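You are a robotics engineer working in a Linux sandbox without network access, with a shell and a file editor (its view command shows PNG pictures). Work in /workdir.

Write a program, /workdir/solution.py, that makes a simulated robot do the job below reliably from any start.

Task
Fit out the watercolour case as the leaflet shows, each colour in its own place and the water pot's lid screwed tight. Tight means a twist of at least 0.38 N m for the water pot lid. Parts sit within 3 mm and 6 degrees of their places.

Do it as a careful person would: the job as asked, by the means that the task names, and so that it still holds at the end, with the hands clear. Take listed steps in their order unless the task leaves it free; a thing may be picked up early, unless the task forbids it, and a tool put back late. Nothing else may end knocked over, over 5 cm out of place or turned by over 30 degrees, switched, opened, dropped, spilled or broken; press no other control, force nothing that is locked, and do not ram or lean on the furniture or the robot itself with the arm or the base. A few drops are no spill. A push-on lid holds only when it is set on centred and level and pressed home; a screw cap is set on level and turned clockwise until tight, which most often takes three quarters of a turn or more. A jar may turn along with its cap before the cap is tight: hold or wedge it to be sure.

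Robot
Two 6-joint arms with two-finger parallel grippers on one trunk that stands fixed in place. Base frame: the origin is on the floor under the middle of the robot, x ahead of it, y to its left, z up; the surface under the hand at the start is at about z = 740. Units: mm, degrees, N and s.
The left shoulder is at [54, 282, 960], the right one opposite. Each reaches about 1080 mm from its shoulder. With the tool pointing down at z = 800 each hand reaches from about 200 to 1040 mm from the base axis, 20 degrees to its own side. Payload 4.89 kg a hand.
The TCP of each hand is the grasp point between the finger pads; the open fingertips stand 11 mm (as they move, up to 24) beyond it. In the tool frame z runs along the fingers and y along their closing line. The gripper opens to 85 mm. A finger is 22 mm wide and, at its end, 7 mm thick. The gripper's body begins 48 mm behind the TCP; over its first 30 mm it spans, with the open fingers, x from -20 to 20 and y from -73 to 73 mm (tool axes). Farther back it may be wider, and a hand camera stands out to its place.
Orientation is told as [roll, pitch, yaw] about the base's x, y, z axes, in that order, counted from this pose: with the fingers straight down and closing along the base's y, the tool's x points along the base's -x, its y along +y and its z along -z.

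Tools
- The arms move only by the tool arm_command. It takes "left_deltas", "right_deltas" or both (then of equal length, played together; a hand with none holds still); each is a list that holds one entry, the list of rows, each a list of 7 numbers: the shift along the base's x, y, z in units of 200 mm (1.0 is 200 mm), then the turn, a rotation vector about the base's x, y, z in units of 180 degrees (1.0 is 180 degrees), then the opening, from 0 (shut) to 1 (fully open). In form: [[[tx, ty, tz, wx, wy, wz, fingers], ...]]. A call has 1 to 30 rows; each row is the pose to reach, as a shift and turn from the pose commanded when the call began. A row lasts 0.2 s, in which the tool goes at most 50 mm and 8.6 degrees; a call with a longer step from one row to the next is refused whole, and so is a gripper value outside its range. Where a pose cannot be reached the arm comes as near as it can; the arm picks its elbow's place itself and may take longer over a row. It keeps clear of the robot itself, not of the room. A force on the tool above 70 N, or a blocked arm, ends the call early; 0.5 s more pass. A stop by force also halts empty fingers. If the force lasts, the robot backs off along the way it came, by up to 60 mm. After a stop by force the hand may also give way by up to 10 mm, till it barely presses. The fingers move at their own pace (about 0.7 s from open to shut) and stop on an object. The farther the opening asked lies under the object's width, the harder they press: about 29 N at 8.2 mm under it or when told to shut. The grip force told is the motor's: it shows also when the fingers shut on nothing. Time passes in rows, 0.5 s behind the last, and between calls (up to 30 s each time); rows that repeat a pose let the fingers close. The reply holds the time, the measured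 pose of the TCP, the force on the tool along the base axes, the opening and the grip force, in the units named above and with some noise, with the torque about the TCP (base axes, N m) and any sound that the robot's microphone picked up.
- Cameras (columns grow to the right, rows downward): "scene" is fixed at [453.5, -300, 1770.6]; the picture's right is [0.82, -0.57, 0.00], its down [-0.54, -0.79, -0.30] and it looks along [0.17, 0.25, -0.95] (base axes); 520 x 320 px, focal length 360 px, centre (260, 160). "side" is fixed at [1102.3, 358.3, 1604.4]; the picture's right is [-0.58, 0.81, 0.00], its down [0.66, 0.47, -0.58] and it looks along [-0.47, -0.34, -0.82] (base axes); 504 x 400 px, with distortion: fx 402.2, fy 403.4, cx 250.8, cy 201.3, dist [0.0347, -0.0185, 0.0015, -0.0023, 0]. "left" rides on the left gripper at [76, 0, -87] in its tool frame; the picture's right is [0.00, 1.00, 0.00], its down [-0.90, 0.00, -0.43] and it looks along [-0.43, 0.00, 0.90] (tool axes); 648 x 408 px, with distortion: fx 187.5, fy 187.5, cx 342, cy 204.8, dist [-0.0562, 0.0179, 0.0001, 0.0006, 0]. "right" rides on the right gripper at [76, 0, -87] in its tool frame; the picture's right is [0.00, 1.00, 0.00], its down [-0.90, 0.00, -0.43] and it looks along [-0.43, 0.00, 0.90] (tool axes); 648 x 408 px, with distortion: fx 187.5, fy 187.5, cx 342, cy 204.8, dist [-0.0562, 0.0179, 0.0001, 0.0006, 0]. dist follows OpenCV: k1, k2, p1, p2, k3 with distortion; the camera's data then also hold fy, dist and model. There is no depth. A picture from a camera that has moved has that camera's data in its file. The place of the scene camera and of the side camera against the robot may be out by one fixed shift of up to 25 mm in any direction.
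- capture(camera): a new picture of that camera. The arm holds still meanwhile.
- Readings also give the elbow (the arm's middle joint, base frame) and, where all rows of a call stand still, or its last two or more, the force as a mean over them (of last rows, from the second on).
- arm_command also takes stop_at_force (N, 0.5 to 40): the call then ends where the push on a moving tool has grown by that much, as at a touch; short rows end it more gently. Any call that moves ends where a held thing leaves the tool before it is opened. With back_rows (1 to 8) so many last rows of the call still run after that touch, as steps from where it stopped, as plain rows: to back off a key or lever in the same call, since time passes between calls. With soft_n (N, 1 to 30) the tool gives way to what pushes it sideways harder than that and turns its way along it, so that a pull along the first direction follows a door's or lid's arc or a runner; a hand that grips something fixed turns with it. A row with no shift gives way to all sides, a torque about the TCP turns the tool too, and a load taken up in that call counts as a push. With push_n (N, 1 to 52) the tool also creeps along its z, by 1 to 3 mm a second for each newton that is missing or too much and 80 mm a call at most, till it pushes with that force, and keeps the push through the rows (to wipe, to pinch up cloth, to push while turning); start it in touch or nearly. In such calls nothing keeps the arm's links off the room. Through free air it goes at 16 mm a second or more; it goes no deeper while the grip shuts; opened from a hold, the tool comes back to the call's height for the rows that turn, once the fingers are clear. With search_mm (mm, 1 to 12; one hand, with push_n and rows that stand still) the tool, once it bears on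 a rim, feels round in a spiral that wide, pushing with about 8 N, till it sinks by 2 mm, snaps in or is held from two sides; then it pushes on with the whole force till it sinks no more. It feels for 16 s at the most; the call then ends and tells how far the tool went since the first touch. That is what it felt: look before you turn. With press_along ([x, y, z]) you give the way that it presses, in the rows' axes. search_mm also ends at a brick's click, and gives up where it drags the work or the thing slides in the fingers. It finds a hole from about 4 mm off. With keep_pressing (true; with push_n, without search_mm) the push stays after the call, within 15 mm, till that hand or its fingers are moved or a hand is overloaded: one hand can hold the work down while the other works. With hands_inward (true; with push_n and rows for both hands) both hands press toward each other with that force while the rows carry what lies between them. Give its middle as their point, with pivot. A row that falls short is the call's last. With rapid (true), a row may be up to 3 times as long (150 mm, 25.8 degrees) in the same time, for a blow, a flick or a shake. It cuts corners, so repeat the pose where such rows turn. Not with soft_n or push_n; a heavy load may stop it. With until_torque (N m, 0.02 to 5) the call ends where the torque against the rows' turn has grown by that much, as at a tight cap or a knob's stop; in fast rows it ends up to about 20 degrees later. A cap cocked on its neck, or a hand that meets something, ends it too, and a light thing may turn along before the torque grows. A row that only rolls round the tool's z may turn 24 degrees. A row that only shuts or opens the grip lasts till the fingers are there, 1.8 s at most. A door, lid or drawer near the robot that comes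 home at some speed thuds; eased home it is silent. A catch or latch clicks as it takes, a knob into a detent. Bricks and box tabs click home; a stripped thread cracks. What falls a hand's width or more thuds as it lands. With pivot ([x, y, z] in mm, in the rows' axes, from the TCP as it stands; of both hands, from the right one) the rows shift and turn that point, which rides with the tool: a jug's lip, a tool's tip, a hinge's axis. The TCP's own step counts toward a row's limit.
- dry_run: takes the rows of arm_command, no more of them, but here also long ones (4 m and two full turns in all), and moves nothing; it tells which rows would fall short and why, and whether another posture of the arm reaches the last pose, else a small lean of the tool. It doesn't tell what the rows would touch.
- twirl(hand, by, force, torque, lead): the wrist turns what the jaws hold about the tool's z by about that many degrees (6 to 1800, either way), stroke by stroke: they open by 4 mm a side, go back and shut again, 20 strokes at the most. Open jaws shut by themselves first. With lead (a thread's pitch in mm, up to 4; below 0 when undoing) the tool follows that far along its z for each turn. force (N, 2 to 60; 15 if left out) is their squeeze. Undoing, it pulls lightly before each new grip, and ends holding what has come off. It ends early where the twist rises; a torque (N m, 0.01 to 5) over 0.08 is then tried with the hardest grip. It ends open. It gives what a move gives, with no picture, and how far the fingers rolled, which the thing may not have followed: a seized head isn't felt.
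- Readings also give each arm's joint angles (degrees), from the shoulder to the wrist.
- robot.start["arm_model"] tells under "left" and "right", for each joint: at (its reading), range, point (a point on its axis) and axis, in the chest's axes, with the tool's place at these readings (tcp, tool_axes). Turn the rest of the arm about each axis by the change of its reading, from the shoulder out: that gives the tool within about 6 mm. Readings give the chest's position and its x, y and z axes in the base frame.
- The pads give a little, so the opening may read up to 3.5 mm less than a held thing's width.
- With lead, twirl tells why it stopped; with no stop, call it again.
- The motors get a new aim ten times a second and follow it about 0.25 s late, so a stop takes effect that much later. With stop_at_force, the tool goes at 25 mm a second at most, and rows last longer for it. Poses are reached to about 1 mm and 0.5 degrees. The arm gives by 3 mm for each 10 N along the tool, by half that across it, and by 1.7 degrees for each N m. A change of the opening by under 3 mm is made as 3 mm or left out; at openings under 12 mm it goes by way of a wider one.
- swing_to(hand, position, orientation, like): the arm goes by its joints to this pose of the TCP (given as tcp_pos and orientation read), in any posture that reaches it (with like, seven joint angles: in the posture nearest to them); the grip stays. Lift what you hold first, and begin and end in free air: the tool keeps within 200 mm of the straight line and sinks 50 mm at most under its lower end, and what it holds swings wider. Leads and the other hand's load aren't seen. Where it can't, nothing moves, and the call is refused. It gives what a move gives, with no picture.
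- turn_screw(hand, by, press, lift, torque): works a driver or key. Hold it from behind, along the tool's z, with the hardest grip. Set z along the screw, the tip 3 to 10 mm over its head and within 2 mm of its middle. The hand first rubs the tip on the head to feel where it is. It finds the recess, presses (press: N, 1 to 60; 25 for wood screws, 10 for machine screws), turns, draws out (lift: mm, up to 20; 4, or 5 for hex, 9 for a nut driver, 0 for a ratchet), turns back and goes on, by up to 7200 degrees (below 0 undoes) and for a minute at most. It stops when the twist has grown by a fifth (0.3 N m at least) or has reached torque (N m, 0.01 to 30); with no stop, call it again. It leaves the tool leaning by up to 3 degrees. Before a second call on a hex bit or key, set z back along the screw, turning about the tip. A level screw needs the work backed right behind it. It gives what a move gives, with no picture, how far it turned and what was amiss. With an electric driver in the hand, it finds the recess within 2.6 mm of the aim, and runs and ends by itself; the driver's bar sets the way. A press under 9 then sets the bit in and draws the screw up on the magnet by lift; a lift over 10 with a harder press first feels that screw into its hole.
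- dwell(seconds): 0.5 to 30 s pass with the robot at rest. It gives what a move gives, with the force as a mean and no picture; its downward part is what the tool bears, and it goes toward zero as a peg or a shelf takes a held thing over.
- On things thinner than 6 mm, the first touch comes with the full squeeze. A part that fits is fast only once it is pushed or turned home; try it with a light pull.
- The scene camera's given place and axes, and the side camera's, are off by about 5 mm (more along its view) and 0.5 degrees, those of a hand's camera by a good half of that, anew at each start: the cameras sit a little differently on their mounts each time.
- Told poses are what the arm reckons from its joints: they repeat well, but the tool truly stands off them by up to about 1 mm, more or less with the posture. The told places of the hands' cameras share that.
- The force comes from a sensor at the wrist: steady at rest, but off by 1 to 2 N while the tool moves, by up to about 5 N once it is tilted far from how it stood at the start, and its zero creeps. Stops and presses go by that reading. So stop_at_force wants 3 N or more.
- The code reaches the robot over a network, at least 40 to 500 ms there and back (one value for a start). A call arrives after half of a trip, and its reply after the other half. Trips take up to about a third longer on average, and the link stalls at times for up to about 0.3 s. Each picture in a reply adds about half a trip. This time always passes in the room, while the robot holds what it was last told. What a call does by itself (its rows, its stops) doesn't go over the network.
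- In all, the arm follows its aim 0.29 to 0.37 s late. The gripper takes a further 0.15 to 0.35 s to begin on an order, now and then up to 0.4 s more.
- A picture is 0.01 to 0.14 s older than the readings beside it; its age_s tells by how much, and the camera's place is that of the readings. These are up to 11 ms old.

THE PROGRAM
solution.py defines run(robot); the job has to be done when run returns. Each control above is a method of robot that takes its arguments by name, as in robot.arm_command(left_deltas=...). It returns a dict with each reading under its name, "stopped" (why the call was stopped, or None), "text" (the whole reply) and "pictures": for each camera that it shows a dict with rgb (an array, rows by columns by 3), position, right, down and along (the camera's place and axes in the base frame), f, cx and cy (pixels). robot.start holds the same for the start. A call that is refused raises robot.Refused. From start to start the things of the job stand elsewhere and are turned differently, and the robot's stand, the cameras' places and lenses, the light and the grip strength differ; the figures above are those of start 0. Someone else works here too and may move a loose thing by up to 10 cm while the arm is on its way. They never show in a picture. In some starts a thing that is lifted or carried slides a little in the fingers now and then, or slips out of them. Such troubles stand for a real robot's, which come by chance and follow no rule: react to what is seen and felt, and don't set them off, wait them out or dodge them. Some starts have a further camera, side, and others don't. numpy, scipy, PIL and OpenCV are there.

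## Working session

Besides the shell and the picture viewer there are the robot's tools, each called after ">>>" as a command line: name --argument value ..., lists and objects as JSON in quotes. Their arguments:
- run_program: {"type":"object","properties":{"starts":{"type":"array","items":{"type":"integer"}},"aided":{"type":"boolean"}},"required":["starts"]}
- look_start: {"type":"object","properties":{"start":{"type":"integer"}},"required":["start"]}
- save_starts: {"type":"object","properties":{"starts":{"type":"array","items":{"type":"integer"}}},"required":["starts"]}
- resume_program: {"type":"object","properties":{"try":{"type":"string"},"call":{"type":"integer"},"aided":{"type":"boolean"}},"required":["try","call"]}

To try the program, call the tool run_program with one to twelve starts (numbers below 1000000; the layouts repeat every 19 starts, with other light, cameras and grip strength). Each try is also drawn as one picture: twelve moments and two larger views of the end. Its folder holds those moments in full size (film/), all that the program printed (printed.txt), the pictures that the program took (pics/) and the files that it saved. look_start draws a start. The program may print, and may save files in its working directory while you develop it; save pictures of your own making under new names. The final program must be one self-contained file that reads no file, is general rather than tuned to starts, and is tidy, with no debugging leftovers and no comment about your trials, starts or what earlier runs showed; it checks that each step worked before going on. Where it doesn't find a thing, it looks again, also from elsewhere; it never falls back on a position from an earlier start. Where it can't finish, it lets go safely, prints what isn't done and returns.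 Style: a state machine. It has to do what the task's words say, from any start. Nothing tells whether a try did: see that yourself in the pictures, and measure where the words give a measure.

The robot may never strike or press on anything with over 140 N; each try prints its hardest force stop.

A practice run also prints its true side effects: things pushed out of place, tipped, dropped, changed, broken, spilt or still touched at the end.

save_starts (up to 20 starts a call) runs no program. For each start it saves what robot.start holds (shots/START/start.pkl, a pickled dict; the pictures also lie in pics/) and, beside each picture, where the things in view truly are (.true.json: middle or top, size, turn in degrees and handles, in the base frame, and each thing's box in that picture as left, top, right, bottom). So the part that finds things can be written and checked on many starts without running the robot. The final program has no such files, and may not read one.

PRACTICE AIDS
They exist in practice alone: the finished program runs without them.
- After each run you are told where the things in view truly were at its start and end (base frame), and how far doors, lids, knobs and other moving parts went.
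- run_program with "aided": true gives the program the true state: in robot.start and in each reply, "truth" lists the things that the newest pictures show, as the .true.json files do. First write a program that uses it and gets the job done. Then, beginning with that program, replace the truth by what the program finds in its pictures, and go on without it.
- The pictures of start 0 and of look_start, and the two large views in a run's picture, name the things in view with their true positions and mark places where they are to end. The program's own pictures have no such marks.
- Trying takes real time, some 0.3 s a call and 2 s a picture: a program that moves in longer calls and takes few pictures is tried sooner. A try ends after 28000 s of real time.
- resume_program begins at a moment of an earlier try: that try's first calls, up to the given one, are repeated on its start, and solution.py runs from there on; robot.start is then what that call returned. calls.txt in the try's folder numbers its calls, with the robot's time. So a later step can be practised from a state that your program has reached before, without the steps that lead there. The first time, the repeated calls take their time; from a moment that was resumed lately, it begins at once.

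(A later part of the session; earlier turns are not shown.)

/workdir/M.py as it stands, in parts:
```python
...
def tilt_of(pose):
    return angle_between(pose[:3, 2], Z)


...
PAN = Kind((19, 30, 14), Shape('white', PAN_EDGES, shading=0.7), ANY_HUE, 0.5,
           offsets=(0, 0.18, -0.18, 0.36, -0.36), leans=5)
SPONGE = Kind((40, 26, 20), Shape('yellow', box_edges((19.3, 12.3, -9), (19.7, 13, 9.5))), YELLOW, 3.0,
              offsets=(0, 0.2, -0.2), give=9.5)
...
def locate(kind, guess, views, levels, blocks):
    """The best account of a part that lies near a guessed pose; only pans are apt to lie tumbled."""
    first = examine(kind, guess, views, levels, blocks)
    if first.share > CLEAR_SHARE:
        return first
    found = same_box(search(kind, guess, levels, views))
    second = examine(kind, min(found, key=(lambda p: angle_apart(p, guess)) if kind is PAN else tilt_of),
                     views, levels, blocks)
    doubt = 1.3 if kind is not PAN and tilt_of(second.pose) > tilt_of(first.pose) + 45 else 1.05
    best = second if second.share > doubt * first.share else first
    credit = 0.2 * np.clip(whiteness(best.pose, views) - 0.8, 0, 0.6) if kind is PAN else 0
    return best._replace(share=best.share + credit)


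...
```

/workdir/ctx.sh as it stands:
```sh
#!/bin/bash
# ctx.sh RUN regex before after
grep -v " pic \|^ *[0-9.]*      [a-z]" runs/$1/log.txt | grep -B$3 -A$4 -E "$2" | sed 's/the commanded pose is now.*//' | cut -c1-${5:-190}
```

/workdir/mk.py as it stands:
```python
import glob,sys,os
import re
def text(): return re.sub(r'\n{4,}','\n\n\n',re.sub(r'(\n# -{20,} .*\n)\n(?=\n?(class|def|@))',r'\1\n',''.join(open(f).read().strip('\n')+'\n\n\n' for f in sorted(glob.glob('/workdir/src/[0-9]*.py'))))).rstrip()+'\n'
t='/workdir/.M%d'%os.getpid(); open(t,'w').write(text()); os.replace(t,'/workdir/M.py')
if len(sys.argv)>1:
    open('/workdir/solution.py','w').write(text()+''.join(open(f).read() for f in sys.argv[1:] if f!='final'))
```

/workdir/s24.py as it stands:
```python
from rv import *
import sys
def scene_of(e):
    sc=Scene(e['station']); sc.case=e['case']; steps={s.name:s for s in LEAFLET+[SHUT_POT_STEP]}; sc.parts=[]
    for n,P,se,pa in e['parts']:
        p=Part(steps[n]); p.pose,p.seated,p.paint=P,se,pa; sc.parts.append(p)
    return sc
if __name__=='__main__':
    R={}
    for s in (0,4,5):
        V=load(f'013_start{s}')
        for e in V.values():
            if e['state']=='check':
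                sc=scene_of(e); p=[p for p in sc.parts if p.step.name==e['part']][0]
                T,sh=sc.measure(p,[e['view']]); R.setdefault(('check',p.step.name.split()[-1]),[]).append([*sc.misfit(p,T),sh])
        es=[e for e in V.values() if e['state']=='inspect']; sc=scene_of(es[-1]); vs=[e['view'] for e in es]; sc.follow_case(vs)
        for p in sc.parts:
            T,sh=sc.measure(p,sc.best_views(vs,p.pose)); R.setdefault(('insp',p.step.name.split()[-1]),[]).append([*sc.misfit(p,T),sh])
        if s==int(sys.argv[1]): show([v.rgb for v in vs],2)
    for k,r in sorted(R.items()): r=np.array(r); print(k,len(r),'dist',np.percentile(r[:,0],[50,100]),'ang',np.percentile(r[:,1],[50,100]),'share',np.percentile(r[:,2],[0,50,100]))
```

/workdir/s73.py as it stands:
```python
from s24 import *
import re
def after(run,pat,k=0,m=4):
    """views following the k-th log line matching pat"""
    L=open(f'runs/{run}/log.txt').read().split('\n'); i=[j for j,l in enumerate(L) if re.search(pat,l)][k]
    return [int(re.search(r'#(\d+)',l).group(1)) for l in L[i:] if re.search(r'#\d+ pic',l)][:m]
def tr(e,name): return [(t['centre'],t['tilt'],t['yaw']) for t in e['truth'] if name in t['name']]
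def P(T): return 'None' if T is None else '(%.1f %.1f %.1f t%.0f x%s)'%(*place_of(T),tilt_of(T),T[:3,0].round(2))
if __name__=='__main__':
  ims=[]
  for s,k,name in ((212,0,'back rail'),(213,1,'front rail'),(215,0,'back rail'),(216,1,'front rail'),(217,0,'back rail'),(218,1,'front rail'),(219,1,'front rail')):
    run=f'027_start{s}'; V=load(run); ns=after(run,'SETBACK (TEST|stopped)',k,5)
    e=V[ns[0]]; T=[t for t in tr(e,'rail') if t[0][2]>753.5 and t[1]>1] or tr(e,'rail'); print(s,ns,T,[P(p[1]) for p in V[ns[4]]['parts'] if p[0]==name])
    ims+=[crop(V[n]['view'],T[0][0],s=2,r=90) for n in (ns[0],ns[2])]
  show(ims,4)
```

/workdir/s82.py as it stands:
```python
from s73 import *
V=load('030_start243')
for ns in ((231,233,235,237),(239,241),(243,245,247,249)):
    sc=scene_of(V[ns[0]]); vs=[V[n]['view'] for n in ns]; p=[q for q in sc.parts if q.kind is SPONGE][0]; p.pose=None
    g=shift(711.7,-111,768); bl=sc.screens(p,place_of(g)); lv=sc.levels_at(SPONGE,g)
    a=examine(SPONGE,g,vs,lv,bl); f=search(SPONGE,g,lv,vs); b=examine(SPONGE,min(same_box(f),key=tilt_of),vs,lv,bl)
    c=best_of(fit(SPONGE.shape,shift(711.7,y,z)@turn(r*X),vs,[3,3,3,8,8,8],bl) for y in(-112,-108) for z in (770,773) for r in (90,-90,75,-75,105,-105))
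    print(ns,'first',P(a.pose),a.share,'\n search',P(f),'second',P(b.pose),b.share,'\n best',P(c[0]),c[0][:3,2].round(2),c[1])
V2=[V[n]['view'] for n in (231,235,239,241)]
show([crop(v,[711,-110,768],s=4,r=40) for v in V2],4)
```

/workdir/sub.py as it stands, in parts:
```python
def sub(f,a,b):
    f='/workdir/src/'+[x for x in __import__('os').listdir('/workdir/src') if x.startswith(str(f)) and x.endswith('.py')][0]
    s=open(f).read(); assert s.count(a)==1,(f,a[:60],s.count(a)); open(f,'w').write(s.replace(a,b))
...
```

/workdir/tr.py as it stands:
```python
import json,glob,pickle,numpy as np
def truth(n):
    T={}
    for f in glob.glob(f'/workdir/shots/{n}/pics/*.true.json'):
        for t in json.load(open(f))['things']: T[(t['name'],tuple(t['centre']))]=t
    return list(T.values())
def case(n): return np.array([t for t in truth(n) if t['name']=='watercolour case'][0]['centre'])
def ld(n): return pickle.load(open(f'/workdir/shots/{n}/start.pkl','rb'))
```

```bash
cd /workdir && export OMP_NUM_THREADS=1 && python s82.py; grep -n "SPONGE" src/*; cat src/8_plan.py
```

```text
(231, 233, 235, 237) first (711.8 -111.0 767.9 t16 x[ 1.   -0.01  0.  ]) 0.4824313784889644 
 search (710.9 -110.4 774.5 t100 x[ 1.   -0.   -0.01]) second (710.9 -109.6 773.4 t68 x[ 1.   -0.    0.01]) 0.5914164326654373 
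 best (711.7 -109.0 772.6 t117 x[ 1.   -0.    0.01]) [ 0.   -0.89 -0.46] 0.6764981840149241
(239, 241) first (711.7 -110.3 770.3 t0 x[ 1.    0.01 -0.  ]) 0.3377042780719514 
 search (710.7 -118.4 773.9 t105 x[-1.    0.02 -0.03]) second (710.7 -117.3 779.6 t71 x[-1.   -0.01 -0.01]) 0.4341345811713513 
 best (711.1 -109.4 774.2 t109 x[1.   0.   0.01]) [ 0.01 -0.94 -0.33] 0.6547117942470444
(243, 245, 247, 249) first (711.0 -111.0 768.2 t16 x[ 1.   -0.   -0.01]) 0.5033986980142849 
 search (710.9 -110.9 774.3 t82 x[-1.    0.01  0.07]) second (710.7 -109.5 773.3 t71 x[-1. -0.  0.]) 0.5849205726909831 
 best (711.4 -109.1 772.7 t116 x[1.   0.   0.01]) [ 0.   -0.9  -0.44] 0.6686981581555661
src/3_shapes.py:81:SPONGE_AT, DISH_AT, RING_AT = (46.0, -56.3), (-17.0, -88.2), (46.0, -114.2)
src/3_shapes.py:94:        for (x, y), a, b in ((SPONGE_AT, 20.75, 13.7), (DISH_AT, 20.75, 26.75)):
src/3_shapes.py:181:SPONGE = Kind((40, 26, 20), Shape('yellow', box_edges((19.3, 12.3, -9), (19.7, 13, 9.5))), YELLOW, 3.0,
src/3_shapes.py:213:    return steps + [Step('sponge', SPONGE, shift(SPONGE_AT, FLOOR + 10)),
src/6_scene.py:290:        for kind in (RAIL, BRUSH, SHUT_POT, POT, LID, DISH, SPONGE):


# ---------------------------------------------------------------- planning

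Grip = namedtuple('Grip', 'pose width opening')
Plan = namedtuple('Plan', 'arm grip target purpose')
SEAT, LAY, NUDGE, TOPPLE = 'seat', 'lay', 'nudge', 'topple'
HOVER, RELEASE_GAP, STEEPEST = 45.0, 7.0, 60.0
THINKING_TIME = 30.0


@functools.lru_cache(maxsize=None)
def handholds(kind, seating):
    """The ways to hold a kind: the tool's poses in its frame, the widths, and how much each is disliked."""
    sides = [spin(yaw) for yaw in range(0, 360, 15 if kind.is_round else 180 if seating or kind.is_long else 90)]
    if kind is PAN and not seating:
        sides += [turn(90 * X), turn(-90 * X)]
    most = kind.leans if seating or kind is BRUSH else 180
    depth = POT.depth if kind is SHUT_POT and not seating else kind.depth
    found = []
    for side, lean, offset, ease in itertools.product(sides, range(-most, most + 1, 5), kind.offsets, (0, 1.5)):
        along, across = np.abs(side[:3, :2]).argmax(0)
        width, aside = kind.size[across], offset * kind.size[along] * np.eye(3)[along]
        pose = shift(aside) @ side @ turn(lean * Y) @ DOWN @ shift((depth - ease - fingertip(width)) * Z)
        found.append((pose, width, 2 * ease + 6 * abs(offset - kind.offsets[0]) + 0.2 * abs(lean) * seating
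                      + 9 * (across == 2)))
    return tuple(np.array(column) for column in zip(*found))


def rolled(grip, degrees):
    """A part's attitude when rolled from upright about the closing line; if held by top and bottom, about its y."""
    closing = grip.pose[:3, 1]
    return turn(degrees * (closing if abs(closing[2]) < 0.5 else Y))


# To turn a rail over, it is pinched near one end and stood on the edge of the other; all in the rail's frame.
PINCH, HINGE = np.array([-58.0, 0, -2]), np.array([80.5, 0, -4])
END_HOLD = turn(180 * X) @ shift(PINCH[0], 0, -2.5) @ turn(-43 * Y) @ DOWN @ shift(-11, 0, -fingertip(RAIL.size[1]))
UPENDED = shift(HINGE * X) @ turn(70 * Y) @ shift(-HINGE)


def swivel(tool):
    """The way of a tool that holds a rail upended, as the rail tips down about its hinge."""
    rail = put_at(tool @ inverse(END_HOLD), 0)
    return [shift(carry(rail @ turn(-angle * Y), PINCH - HINGE) - carry(rail, PINCH - HINGE)) @ tool
            for angle in range(2, 59, 2)]


class Planner:
    """Works out how to take a part and where to put it: into its seat, or down again in a better way."""

    def __init__(self, scene, arms, part):
        self.scene, self.arms, self.part, self.kind = scene, arms, part, part.kind
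        self.obstacles = scene.obstacles(but=part)
        self.deadline = time.process_time() + THINKING_TIME

    def while_time_lasts(self, options):
        return itertools.takewhile(lambda _: time.process_time() < self.deadline, options)

    def allows(self, arm, tool, opening, width):
        return (arm.reaches(tool) and self.obstacles.clear(carry(tool, finger_points(opening, width)), 1.0)
                and self.obstacles.clear(carry(tool, palm_points(opening)), 4.0)
                and self.obstacles.clear(arm.wrist(place_of(tool), tool[:3, 2])[0], 62))

    def can_take(self, arm, grip, pose):
        tools = (pose @ grip.pose @ shift(-back * Z) for back in (0, 15, HOVER))
        return all(self.allows(arm, tool, grip.opening, grip.width) for tool in tools)

    def can_put(self, arm, grip, target):
        tool = target @ grip.pose
        return arm.reaches(shift(25 * Z) @ tool) and self.allows(arm, tool, grip.width + RELEASE_GAP, grip.width)

    def grips(self, pose, seating):
        """Yields arms and grips for the part at this pose, the handiest first; obstacles are not heeded."""
        poses, widths, costs = handholds(self.kind, seating)
        tools = pose @ poses
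        tilts = np.degrees(np.arccos(np.clip(-tools[:, 2, 2], -1, 1)))
        leans = np.degrees(np.arccos(np.clip(-poses[:, 2, 2], -1, 1)))
        costs = costs + 0.05 * tilts + 0.04 * np.abs(leans) + 6 * np.abs(tools[:, 2, 1])
        for miss in self.part.misses:
            costs = costs + 2 * (np.abs(tools - miss)[:, :3].max(1) < [0.1, 0.1, 0.1, 2]).all(1)
        options = []
        for arm in self.arms:
            turning = 3 - np.einsum('ij,nij->n', arm.aim[:3, :3], tools[:, :3, :3])
            effort = costs + 0.5 * np.sqrt(np.abs(turning)) + distance(arm.aim, pose) / 300
            options += [(effort[i] + tight, arm, Grip(poses[i], widths[i], widths[i] + gap))
                        for i in np.flatnonzero(tilts <= STEEPEST + 0.5) if arm.reaches(tools[i])
                        for gap, tight in ((14, 0), (9, 1), (6, 3))]
        for _, arm, grip in self.while_time_lasts(sorted(options, key=lambda option: option[0])):
            yield arm, grip

    def seat_for(self, arm, grip):
        """The pose in its seat to which this arm can bring the part, or None."""
        seat, kind = self.scene.seat(self.part), self.kind
        to_be_turned = kind in (LID, SHUT_POT) and not self.part.is_tight
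        if to_be_turned and arm.name != 'right' or angle_between(grip.pose[:3, 2], -Z) > kind.leans + 8:
            return None
        targets = [seat @ spin(yaw - kind.is_round * heading_of(grip.pose)) for yaw in kind.turns]
        if not kind.is_round:
            targets.sort(key=lambda target: abs(arm.roll(target @ grip.pose) - 0.5 * arm.roll(arm.aim)))
        return next((target for target in targets if self.can_put(arm, grip, target)), None)

    def is_seat_free(self):
        return any(self.seat_for(arm, grip) is not None for arm, grip in self.grips(self.scene.seat(self.part), True))

    def direct(self, pose):
        for arm, grip in self.grips(pose, True):
            target = self.seat_for(arm, grip)
            if target is not None and self.can_take(arm, grip, pose):
                return Plan(arm, grip, target, SEAT)
        return None

    def spots(self):
        """Free places on the mat, the handiest first."""
        standing, seat = Obstacles(self.scene.standing(but=self.part)), self.scene.seat(self.part)
        places = [self.scene.station @ shift(x, y, 0) for x in range(-135, 60, 25) for y in range(-385, 386, 22)]
        rooms = np.array([standing.gap(place_of(place) + 7 * Z, 65) for place in places])
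        ways = np.array([distance(place, seat) + distance(place, self.part.pose) for place in places])
        spots = []
        for i in np.argsort(0.04 * ways - rooms):
            if rooms[i] > 33 and all(distance(places[i], spot) > 45 for spot in spots):
                spots.append(places[i])
        return spots

    def rests(self, arm, grip, roll):
        """Yields ways to lay the part down, rolled so far from upright: where it is let go, and how it then lies."""
        if self.kind is RAIL and roll % 180:
            return
        floor = Obstacles([block(-900, 900, -900, 900, -900, 0)])
        for amiss in (0, 10, -10) + (20, -20) * (roll == 0 and self.kind is PAN):
            held, lying = (shift(self.kind.height(a) * Z) @ a for a in (rolled(grip, roll + amiss), rolled(grip, roll)))
            points = carry(held @ grip.pose, np.vstack([finger_points(grip.width + RELEASE_GAP, grip.width),
                                                        palm_points(grip.width + RELEASE_GAP)]))
            if angle_between((held @ grip.pose)[:3, 2], -Z) > STEEPEST + 0.5 or not floor.clear(points, 1.0):
                continue
            for spot in self.while_time_lasts(self.spots):
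                frames = sorted((spot @ spin(yaw) for yaw in range(0, 360, 30)),
                                key=lambda frame: abs(arm.roll(frame @ held @ grip.pose)))
                fitting = (frame for frame in frames
                           if self.can_put(arm, grip, frame @ held) and self.lies_free(frame @ lying))
                for frame in itertools.islice(fitting, 2):
                    yield frame @ held, frame @ lying

    def lies_free(self, pose):
        points = carry(shift(12 * Z) @ pose, skin(self.kind.body, 12.0))
        over_mat = Obstacles(moved(self.scene.station @ shift(0, 0, 20), [(MAT[0], MAT[1] + [-8, -8, 100])]))
        return self.obstacles.clear(points, 6) and not any(over_mat.clear(point, 0.1) for point in points[::3])

    def leads_on(self, pose, rolls):
        """Whether the part can be dealt with from this pose, with so many more re-layings."""
        if tilt_of(pose) > 45 and self.kind is RAIL:
            return self.topple(pose) is not None
        if tilt_of(pose) > 45:
            return rolls > 0 and self.detour(pose, rolls - 1) is not None
        if self.part.is_doubtful() and not self.peeps(pose):
            return False
        return self.direct(pose) is not None if self.is_seat_free else not self.part.is_bound_for_seat()

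    def rest_for(self, arm, grip, rolls, options=(0,)):
        for roll in options:
            patience = 30 if roll == 0 or self.kind is RAIL else 3
            for held, lying in itertools.islice(self.rests(arm, grip, roll), patience):
                if self.leads_on(lying, rolls):
                    return held
        return None

    def detour(self, pose, rolls=2, suits=lambda grip: True):
        """A plan to lay the part down again: upright if that can be done, else on the way to it."""
        for options in ((0,), (90, -90), (180,))[:rolls + 1]:
            takes = ((arm, grip) for arm, grip in self.grips(pose, False)
                     if any(angle_between((rolled(grip, roll) @ grip.pose)[:3, 2], -Z) < STEEPEST + 20
                            for roll in options) and suits(grip) and self.can_take(arm, grip, pose))
            for arm, grip in itertools.islice(takes, 60):
                target = self.rest_for(arm, grip, rolls, options)
                if target is not None:
                    return Plan(arm, grip, target, LAY)
        return None

    def straddles(self, tool, grip):
        """Whether the open fingers stay clear of the part itself."""
        return Obstacles(self.part.blocks()).clear(carry(tool, finger_points(grip.opening, grip.opening)), 1.5)

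    def askew(self, pose):
        """A plan for a part that is hemmed in: the jaws come down askew to it, and turn it as they shut."""
        for yaw in () if self.kind.is_round or self.kind.is_long else (20, -20):
            turned = spin_about(pose, yaw)
            plan = self.detour(turned, suits=lambda grip: self.straddles(turned @ grip.pose, grip))
            if plan:
                grip = plan.grip._replace(pose=inverse(pose) @ turned @ plan.grip.pose)
                return Plan(plan.arm, grip, plan.target @ inverse(turned) @ pose, LAY)
        return None

    def topple(self, pose):
        """A plan to swing an overturned rail over by one end, and to ease it down on the other."""
        if self.kind is not RAIL or tilt_of(pose) < 135:
            return None
        for arm, end in itertools.product(sorted(self.arms, key=lambda a: distance(a.aim, pose)), (0, 180)):
            grip = Grip(spin(end) @ END_HOLD, RAIL.size[1], RAIL.size[1] + 14)
            spots = self.while_time_lasts(self.spots if self.can_take(arm, grip, pose) else ())
            for frame in (spot @ spin(yaw) for spot in spots for yaw in range(0, 360, 30)):
                target, way = frame @ UPENDED @ spin(end), swivel(frame @ UPENDED @ END_HOLD)[::-9]
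                if self.can_put(arm, grip, target) and self.lies_free(frame @ shift(4 * Z)) \
                        and all(self.allows(arm, tool, grip.opening, grip.width) for tool in way):
                    return Plan(arm, grip, target, TOPPLE)
        return None

    def nudge(self, pose):
        """A plan to slide a part that leans or is barely reached, between open jaws, to where it can be held."""
        flat = lying_flat(self.kind, pose, [pose[2, 3] - self.kind.height(pose)])
        body, handy = skin(self.kind.body, 12.0), {}
        for arm, grip in self.grips(flat, False):
            grip = grip._replace(pose=grip.pose @ shift(-1.5 * Z))
            tool = flat @ grip.pose
            if abs(tool[2, 1]) > 0.3 or not (self.can_take(arm, grip, flat) and self.straddles(tool, grip)):
                continue
            for way in np.outer([25, -25, 12, -12], tool[:3, 1] * [1, 1, 0]).round():
                target = shift(way) @ flat
                if tuple(way) not in handy:
                    points = carry(target, body)
                    is_borne = not any(self.obstacles.clear(point - 25 * Z, 0) for point in points)
                    handy[tuple(way)] = is_borne and self.obstacles.clear(points + 3 * Z, 2) and self.detour(target)
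                if handy[tuple(way)] and self.allows(arm, shift(way) @ tool, grip.opening, grip.opening):
                    return Plan(arm, grip._replace(pose=inverse(pose) @ tool), target, NUDGE)
        return None

    def peeps(self, pan):
        """For each free side of a flat pan, an arm and a pose from which its camera sees the rim from close by."""
        options = []
        for yaw in yaw_of(pan if pan[2, 2] > 0 else pan @ DOWN) + np.arange(0, 360, 90):
            tool = shift(place_of(pan)) @ spin(yaw) @ shift(-45, 0, 58) @ turn(-45 * Y) @ DOWN @ shift(-CAMERA_AT)
            arms = [arm for arm in self.arms if arm.reaches(tool) and arm.room(tool, self.obstacles, 8) >= 8]
            if arms:
                options.append((min(arms, key=lambda arm: distance(arm.aim, pan)), tool))
        return sorted(options, key=lambda option: distance(option[0].aim, pan) + abs(option[0].roll(option[1])))


def route(arm, goal, ground, obstacles, load):
    """Corners of a free way to a goal: short hops go straight, a load stays low and an empty hand passes over all."""
    def raised(tool, height, back):
        lowest = carry(tool, np.vstack([hand_points(round(arm.opening)), np.reshape(load, (-1, 3))]))[:, 2].min()
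        return arm.drawn_in(shift(-back, 0, max(0, ground + height - lowest)) @ tool)

    start = arm.aim
    margin = 0.8 * min(arm.room(tool, obstacles, 15, load) for tool in (start, goal)) - 0.3
    ways = [[goal]] * int(distance(start, goal) < 30 and angle_apart(start, goal) < 30)
    for height, back in ((36, 0),) * bool(len(load)) + ((50, 0), (70, 0), (100, 0), (100, 70), (150, 140), (220, 220)):
        ways.append([raised(start, height, 0), raised(start, height, back),
                     raised(goal, height, back), raised(goal, height, 0), goal])
    for way in ways:
        way = [b for a, b in zip([start] + way, way) if not np.allclose(a, b, atol=1e-3)] or [goal]
        poses = (pose for a, b in zip([start] + way, way) for pose in arm.line(a, b, 20))
        if all(arm.reaches(pose, 6) and arm.room(pose, obstacles, 15, load) >= margin for pose in poses):
            return way
    raise Setback(f'the {arm.name} arm has no free way')


def vantage(arm, point, height, obstacles):
    """A pose from which the arm's camera looks down on a point from about this height, or None."""
    for back, up in itertools.product(range(20, 300, 30), (0, 40)):
        lean = max(0, np.degrees(np.arctan2(back, height + up)) - 15)
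        tool = shift(point + [-back, 0, height + up]) @ turn(-lean * Y) @ DOWN @ shift(-CAMERA_AT)
        if arm.reaches(tool) and arm.room(tool, obstacles, 25) >= 25:
            return tool
    return None


def side_views(arm, hover, obstacles):
    """Free poses beside a hovering one, from which the camera sees the same place from another angle."""
    shifts = ((-95, 35), (-95, -35), (0, 75), (0, -75), (50, 0))
    tools = [shift(20 * Z) @ hover @ shift(x, y, 0) for x, y in shifts] + [shift(-60, 0, 40) @ hover]
    return [tool for tool in map(arm.drawn_in, tools) if arm.reaches(tool) and arm.room(tool, obstacles, 15) >= 15]


Clamp = namedtuple('Clamp', 'pot holder headings')


def plan_clamp(planner, left, right, grip):
    """Where the right hand can hold the pot out by its lid for the left to take it, and the stroke it then has."""
    for spot, height, heading in itertools.product(planner.spots, (62, 81), (-25, -35, -45, -55, -15)):
        foot = shift(place_of(spot) + height * Z) @ spin(heading)
        pot = foot @ shift(SHUT_POT.size[2] / 2 * Z)
        holder = foot @ shift(8, 0, 18) @ turn(-65 * Y) @ DOWN @ shift(11, 0, -fingertip(36))
        turners = {yaw: put_at(spin(heading + yaw) @ DOWN, place_of(pot @ grip.pose)) for yaw in range(225, 134, -10)}
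        headings = [heading + yaw for yaw, tool in turners.items()
                    if right.reaches(tool) and right.roll(tool) > 0 and right.room(tool, planner.obstacles, 8) >= 8]
        if len(headings) > 7 and all(left.reaches(tool) and left.room(tool, planner.obstacles, 8) >= 8
                                     for tool in (holder, holder @ shift(-100 * Z))):
            return Clamp(pot, holder, (headings[0], headings[-1]))
    return None
```

```bash
cd /workdir && export OMP_NUM_THREADS=1 && grep -c nudge runs/02[2-9]_*/log.txt runs/030_*/log.txt | grep -v ":0"; cat t_plan2.py; cat s81.py
```

```text
runs/023_start126/log.txt:2
runs/025_start202/log.txt:2
runs/029_start221/log.txt:2
from dev import *
from tr import ld
import sys
LAY=pickle.load(open('cache/layouts.pkl','rb'))
def scene(n,seed=0):
    rng=np.random.default_rng(seed)
    if n in LAY:
        e=LAY[n]; case=e['case']; L=[(a,b,d) for a,b,c,d in e['parts']]
    else: case,L=pickle.load(open('cache/scene%d.pkl'%(n+19),'rb'))
    j=lambda T,s:spin_about(shift(rng.normal(0,s,2),0)@T,rng.normal(0,s*.2 if T is case else s)) if seed else T
    S=Scene(j(case,.7))
    for p,(nm,pose,paint) in zip(S.parts,L): p.pose,p.paint=j(pose,.5),paint
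    return S
def flat(kind,t):
    up=t[2,:3]; ax=np.eye(3)[np.abs(up).argmax()]*np.sign(up[np.abs(up).argmax()]); f=put_at(swing(t[:3,:3]@ax,Z)@t,place_of(t)); f[2,3]=749.3+kind.height(f); return f
def gripinfo(kind,g):
    mid=inverse(g.pose)[:3,3]; ease=kind.depth-(fingertip(g.width)-mid[2]); return ease,mid[0]
def arms_of(n):
    class R: start=ld(n%19)
    return Arm(R,'left'),Arm(R,'right')
if __name__=='__main__':
  for n in eval(sys.argv[1]):
   for seed in eval(sys.argv[2]) if len(sys.argv)>2 else [0]:
    arms=arms_of(n); S=scene(n,seed); out='%d %s:'%(n,place_of(S.case)[:2].round()); T0=time.time()
    for p in S.parts:
        t0=time.time(); o=''; odd=False
        for k in range(5):
            pl=Planner(S,arms,p); plan=pl.direct(p.pose) if tilt_of(p.pose)<45 else None
            if p.is_pale() and k==0 and not pl.peeps(p.pose): o+='(nopeep)'; plan=None
            plan=plan or pl.detour(p.pose) or pl.nudge(p.pose)
            if plan is None: o+='FAIL'; odd=True; break
            a=plan.arm; a.aim=plan.target@plan.grip.pose; t1,t2=(angle_between((q@plan.grip.pose)[:3,2],-Z) for q in(p.pose,plan.target))
            ease,off=gripinfo(p.kind,plan.grip)
            o+='%s[%d>%d w%d+%d%s%s%s]'%(a.name[0],t1,t2,plan.grip.width,plan.grip.opening-plan.grip.width,' E%.1f'%ease if ease>.5 else '',' o%.0f'%off if abs(off)>1 and p.kind is PAN else '','' if (plan.purpose==SEAT) else ' t%d>%d'%(tilt_of(p.pose),tilt_of(plan.target)))
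            odd|=(p.kind is SPONGE and plan.grip.width>30) or ('-v' in sys.argv and (ease>.5 or not (plan.purpose==SEAT) or abs(off)>1 and p.kind is PAN))
            if (plan.purpose==SEAT): p.pose=plan.target; p.seated=True; break
            o+='NUDGE'*(plan.purpose==NUDGE); odd|=plan.purpose==NUDGE; p.pose=plan.target if plan.purpose==NUDGE else flat(p.kind,plan.target); p.cake_signs=[2,None]
        dt=time.time()-t0
        if odd or dt>4: out+=' '+p.step.name[:7]+':'+o+('(%.0fs)'%dt if dt>2 else '')
    print(out,'%.0fs'%(time.time()-T0),flush=True)
from s73 import *
from t_plan2 import arms_of
def tryall(sc,p,arms):
    print(p.step.name,P(p.pose))
    for way in (Planner.direct,Planner.topple,Planner.detour,Planner.nudge,Planner.askew):
        t0=time.time(); pl=way(Planner(sc,arms,p),p.pose); print('  ',way.__name__,pl and (pl.arm.name,P(p.pose@pl.grip.pose),[float(x) for x in pl.grip[1:]],P(pl.target)),'%.1f'%(time.time()-t0))
        if pl: break
if __name__=='__main__':
    V=load('030_start246'); sc=scene_of(V[266]); tryall(sc,sc.parts[1],arms_of(246))
    V=load('026_start117')
    for ns in ((120,122),):
        sc=scene_of(V[ns[0]]); vs=[V[n]['view'] for n in ns]; p=sc.parts[1]; p.take(sc.sight(p,p.pose,vs))
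        sp=[q for q in sc.parts if q.kind is SPONGE][0]; sp.pose=shift(779.5,-160,759.1); tryall(sc,p,arms_of(117))
    for run,name in (('030_start241','sponge'),('030_start245','front rail')):
        V=load(run); n=after(run,'SETBACK no way',0,1)[0]; sc=scene_of(V[n]); p=[q for q in sc.parts if q.step.name==name][0]; print(tr(V[n],name[-4:])); tryall(sc,p,arms_of(int(run[-3:])))
```

```bash
cd /workdir && export OMP_NUM_THREADS=1 && python mk.py && (timeout 400 python t_plan2.py '[12]' 'range(6)' > o1.txt 2>&1 &  timeout 400 python t_plan2.py '[12]' 'range(6,12)' > o2.txt 2>&1; wait; cat o1.txt o2.txt); ./ctx.sh 029_start221 nudge 8 12 200
```

```text
12 [666. -60.]: blue pa:l[0>0 w19+14 E3.0 t0>0]NUDGEl[0>0 w19+14 t0>0]l[0>0 w30+14](3s) sponge:r[0>0 w40+14 t0>0]r[0>0 w26+14] 4s
12 [666. -59.]: blue pa:l[0>0 w19+14 E3.0 t0>0]NUDGEl[0>0 w19+14 t0>0]l[0>0 w30+14](3s) sponge:r[0>0 w40+14 t0>0]r[0>0 w26+14] 4s
12 [666. -60.]: blue pa:l[0>0 w19+14 E3.0 t0>0]NUDGEl[0>0 w19+14 t0>0]l[0>0 w30+14](3s) sponge:r[0>0 w40+14 t0>0]r[0>0 w26+14] 4s
12 [667. -62.]: blue pa:l[0>0 w19+14 E3.0 t0>0]NUDGEl[0>0 w19+14 t0>0]l[0>0 w30+14](3s) sponge:r[0>0 w40+14 t0>0]r[0>0 w26+14] 4s
12 [665. -60.]: blue pa:l[0>0 w19+14 E3.0 t0>0]NUDGEl[0>0 w19+14 t0>0]l[0>0 w30+14](3s) sponge:r[0>0 w40+14 t0>0]r[0>0 w26+14] 4s
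12 [665. -61.]: blue pa:l[0>0 w19+14 E3.0 t0>0]NUDGEl[0>0 w19+14 t0>0]l[0>0 w30+14](3s) sponge:r[0>0 w40+14 t0>0]r[0>0 w26+14] 4s
12 [667. -59.]: blue pa:l[0>0 w19+14 E3.0 t0>0]NUDGEl[0>0 w19+14 t0>0]l[0>0 w30+14](3s) sponge:r[0>0 w40+14 t0>0]r[0>0 w26+14] 4s
12 [666. -60.]: blue pa:l[0>0 w19+14 E3.0 t0>0]NUDGEl[0>0 w19+14 t0>0]l[0>0 w30+14](3s) sponge:r[0>0 w40+14 t0>0]r[0>0 w26+14] 4s
12 [665. -61.]: blue pa:l[0>0 w19+14 E3.0 t0>0]NUDGEl[0>0 w19+14 t0>0]l[0>0 w30+14](3s) sponge:r[0>0 w40+14 t0>0]r[0>0 w26+14] 4s
12 [665. -60.]: blue pa:l[0>0 w19+14 E3.0 t0>0]NUDGEl[0>0 w19+14 t0>0]l[0>0 w30+14](3s) sponge:r[0>0 w40+14 t0>0]r[0>0 w26+14] 4s
12 [665. -60.]: blue pa:l[0>0 w19+14 E3.0 t0>0]NUDGEl[0>0 w19+14 t0>0]l[0>0 w30+14](3s) sponge:r[0>0 w40+14 t0>0]r[0>0 w26+14] 4s
12 [666. -59.]: blue pa:l[0>0 w19+14 E3.0 t0>0]NUDGEl[0>0 w19+14 t0>0]l[0>0 w30+14](3s) sponge:r[0>0 w40+14 t0>0]r[0>0 w26+14] 4s
 349.6    #224 l 14 {'stop_at_force': 4} o20 [710.2, -70.0, 789.8] [-0.1, 0.1, 89.6] F [1.0, 0.8, 1.0] T [-0.09, 0.15, 0.01] w 30.1 23.0 stopped in row 13 (left hand): the force on the tool changed by
 349.6   height 0.5
 351.1    #225 l 2  o37 [710.2, -70.0, 789.8] [-0.1, 0.0, 90.1] F [0.8, 0.5, 0.1] T [-0.06, 0.11, 0.0] w 37.1 0.1  
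 353.1    #226 l 6  o37 [709.8, -69.9, 834.5] [-0.1, 0.1, 90.1] F [0.3, 0.7, 0.1] T [-0.11, 0.05, 0.0] w 37.1 0.0  
 353.1 check purple pan cpu24
 353.1 look blue pan cpu24
 358.7    #228 l 13  o28 [740.7, 454.9, 838.1] [0.2, -0.2, -1.2] F [-0.1, 0.3, 0.6] T [-0.05, -0.02, 0.01] w 28.0 0.0  
 360.6    #230 l 5  o28 [740.1, 380.1, 818.3] [0.2, -0.2, -1.1] F [0.0, 1.2, 0.4] T [-0.18, 0.0, 0.02] w 28.0 0.0  
 360.6   seen (739.5 380.2 746.3|t0.0 y88.8) 0.88  plan left nudge (739.5 380.2 773.0|t0.0 h-1.2) > (740.5 405.2 773.0|t0.0 h-1.2) w19/28
 360.6 nudge blue pan cpu30
 365.3    #232 l 2  o28 [739.2, 380.1, 807.7] [0.2, -0.2, -1.1] F [0.5, 1.0, 0.6] T [-0.14, 0.05, 0.01] w 28.0 0.0  
 368.4    #233 l 12 {'stop_at_force': 6} o28 [739.7, 380.2, 772.7] [0.2, -0.2, -1.1] F [0.3, 1.2, 0.2] T [-0.18, 0.05, -0.01] w 28.0 0.0  
 372.1    #234 l 15 {'stop_at_force': 8} o28 [740.7, 409.3, 773.2] [0.2, -0.2, -1.1] F [0.5, 0.4, 0.8] T [-0.07, 0.07, 0.01] w 28.0 0.1  
 373.2    #235 l 2  o28 [740.9, 405.5, 773.2] [0.2, -0.2, -1.1] F [0.9, 0.2, 0.3] T [-0.03, 0.12, 0.01] w 28.0 0.0  
 375.2    #236 l 6  o28 [740.6, 405.1, 818.3] [0.2, -0.2, -1.1] F [0.5, -0.2, -0.3] T [0.03, 0.05, 0.0] w 28.0 0.1  
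 375.2 look blue pan cpu30
 377.5    #237 l 5  o33 [742.3, 480.8, 835.0] [-0.3, 0.2, -1.1] F [-0.1, 0.4, -0.1] T [-0.08, -0.04, 0.0] w 33.3 0.1  
 379.4    #239 l 5  o33 [741.3, 405.7, 814.8] [-0.2, 0.2, -1.1] F [1.0, 0.4, 0.1] T [-0.07, 0.14, 0.01] w 33.3 0.0  
 379.4   seen (740.3 404.6 746.3|t0.0 y88.5) 0.82  plan left lay (740.3 404.6 770.0|t0.0 h-1.5) > (680.3 192.5 778.9|t0.0 h-0.1) w19/33
 379.4 take blue pan cpu31
 381.0    #241 l 2  o33 [740.2, 405.0, 805.1] [-0.2, 0.2, -1.6] F [0.1, 0.3, 0.1] T [-0.03, 0.01, 0.01] w 33.3 0.1  
 384.1    #242 l 12 {'stop_at_force': 6} o33 [740.1, 404.8, 769.9] [-0.2, 0.2, -1.6] F [-0.4, 0.4, -0.1] T [-0.08, -0.07, 0.01] w 33.3 0.0  
```

```bash
cd /workdir && export OMP_NUM_THREADS=1 && cat sub.py && python - <<'E'
from sub import *
sub(5,"doubt = 1.3 if kind is not PAN and tilt_of(second.pose)","doubt = 1.3 if kind not in (PAN, SPONGE) and tilt_of(second.pose)")
sub(5,"only pans are apt to lie tumbled.","only pans and the sponge tumble easily.")
E
python mk.py; (timeout 500 python t_sur2.py 029_start221 029_start222 029_start223 029_start224 029_start225 029_start226 027_start212 > o1.txt 2>&1 & timeout 500 python t_sur2.py 029_start227 029_start228 029_start229 029_start230 029_start231 029_start232 027_start217 > o2.txt 2>&1; wait; cat o1.txt o2.txt)
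```

```text
def sub(f,a,b):
    f='/workdir/src/'+[x for x in __import__('os').listdir('/workdir/src') if x.startswith(str(f)) and x.endswith('.py')][0]
    s=open(f).read(); assert s.count(a)==1,(f,a[:60],s.count(a)); open(f,'w').write(s.replace(a,b))
def between(f,a,b,new):
    f='/workdir/src/'+[x for x in __import__('os').listdir('/workdir/src') if x.startswith(str(f)) and x.endswith('.py')][0]
    s=open(f).read(); assert s.count(a)==1,(f,a,s.count(a)); i=s.index(a); j=s.index(b,i) if b else len(s); open(f,'w').write(s[:i]+new+s[j:])
029_start221 34 11s  (pink pan s0.74 t15) (purple pan s0.72 t20) (lid s0.73 t19) | low [(0.59, 'brush'), (0.62, 'dish')]
029_start222 34 12s  (sponge s0.67 t27) | low [(0.59, 'water pot'), (0.61, 'lid')]
029_start223 34 12s  (black pan s0.75 t18) | low [(0.63, 'yellow pan'), (0.65, 'dish')]
029_start224 34 10s  (yellow pan s0.68 t25) | low [(0.58, 'dish'), (0.65, 'lid')]
029_start225 34 11s  (blue pan s0.76 t20) (water pot s0.79 t96) | low [(0.65, 'sponge'), (0.66, 'dish')]
029_start226 34 11s  | low [(0.57, 'lid'), (0.62, 'dish')]
027_start212 34 11s  | low [(0.63, 'back rail'), (0.63, 'sponge')]
029_start227 34 11s  (sponge s0.82 t14) | low [(0.64, 'lid'), (0.72, 'brown pan')]
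029_start228 34 12s  (teal pan s0.69 t90) (green pan s0.76 t24) | low [(0.68, 'beige pan'), (0.69, 'teal pan')]
029_start229 34 12s  (teal pan s0.70 t90) (sponge s0.71 t20) | low [(0.62, 'red pan'), (0.63, 'brown pan')]
029_start230 34 11s  MISSING red pan (green pan s0.72 t21) | low [(0.0, 'red pan'), (0.62, 'beige pan')]
029_start231 34 11s  (beige pan s0.73 t57) (brown pan s0.73 t22) (dish s0.70 t15) | low [(0.6, 'yellow pan'), (0.61, 'red pan')]
029_start232 34 11s  (white pan s0.77 t89) (water pot s0.82 t15) | low [(0.62, 'brown pan'), (0.67, 'sponge')]
027_start217 34 11s  (sponge s0.76 t22) | low [(0.49, 'green pan'), (0.5, 'brown pan')]
```

```bash
cd /workdir && export OMP_NUM_THREADS=1 && rm -rf src_031 && cp -r src src_031 && python mk.py final && awk 'length>120' solution.py; python -c "import solution; print(solution.run)"; python -m pyflakes solution.py 2>&1 | head; wc solution.py; grep -n -i "open(\|pickle\|truth\|chaos\|shim\|debug\|start[0-9]" solution.py; head -20 solution.py; tail -5 solution.py; cp solution.py final_031.py
```

```text
<function run at 0x7f9008fa2020>
python3.13: No module named pyflakes
  2178  13435 107198 solution.py
"""Fits out the watercolour case in the order that its leaflet shows.

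Units are mm, degrees and N. A pose is a 4 x 4 matrix in the robot's base frame.
"""
import functools
import itertools
import time
from collections import namedtuple

import cv2
import numpy as np
from scipy.ndimage import map_coordinates
from scipy.optimize import linear_sum_assignment
from scipy.spatial import ConvexHull
from scipy.spatial.transform import Rotation


# ---------------------------------------------------------------- geometry

X, Y, Z = np.eye(3)
        return None


def run(robot):
    Job(robot).run()
```

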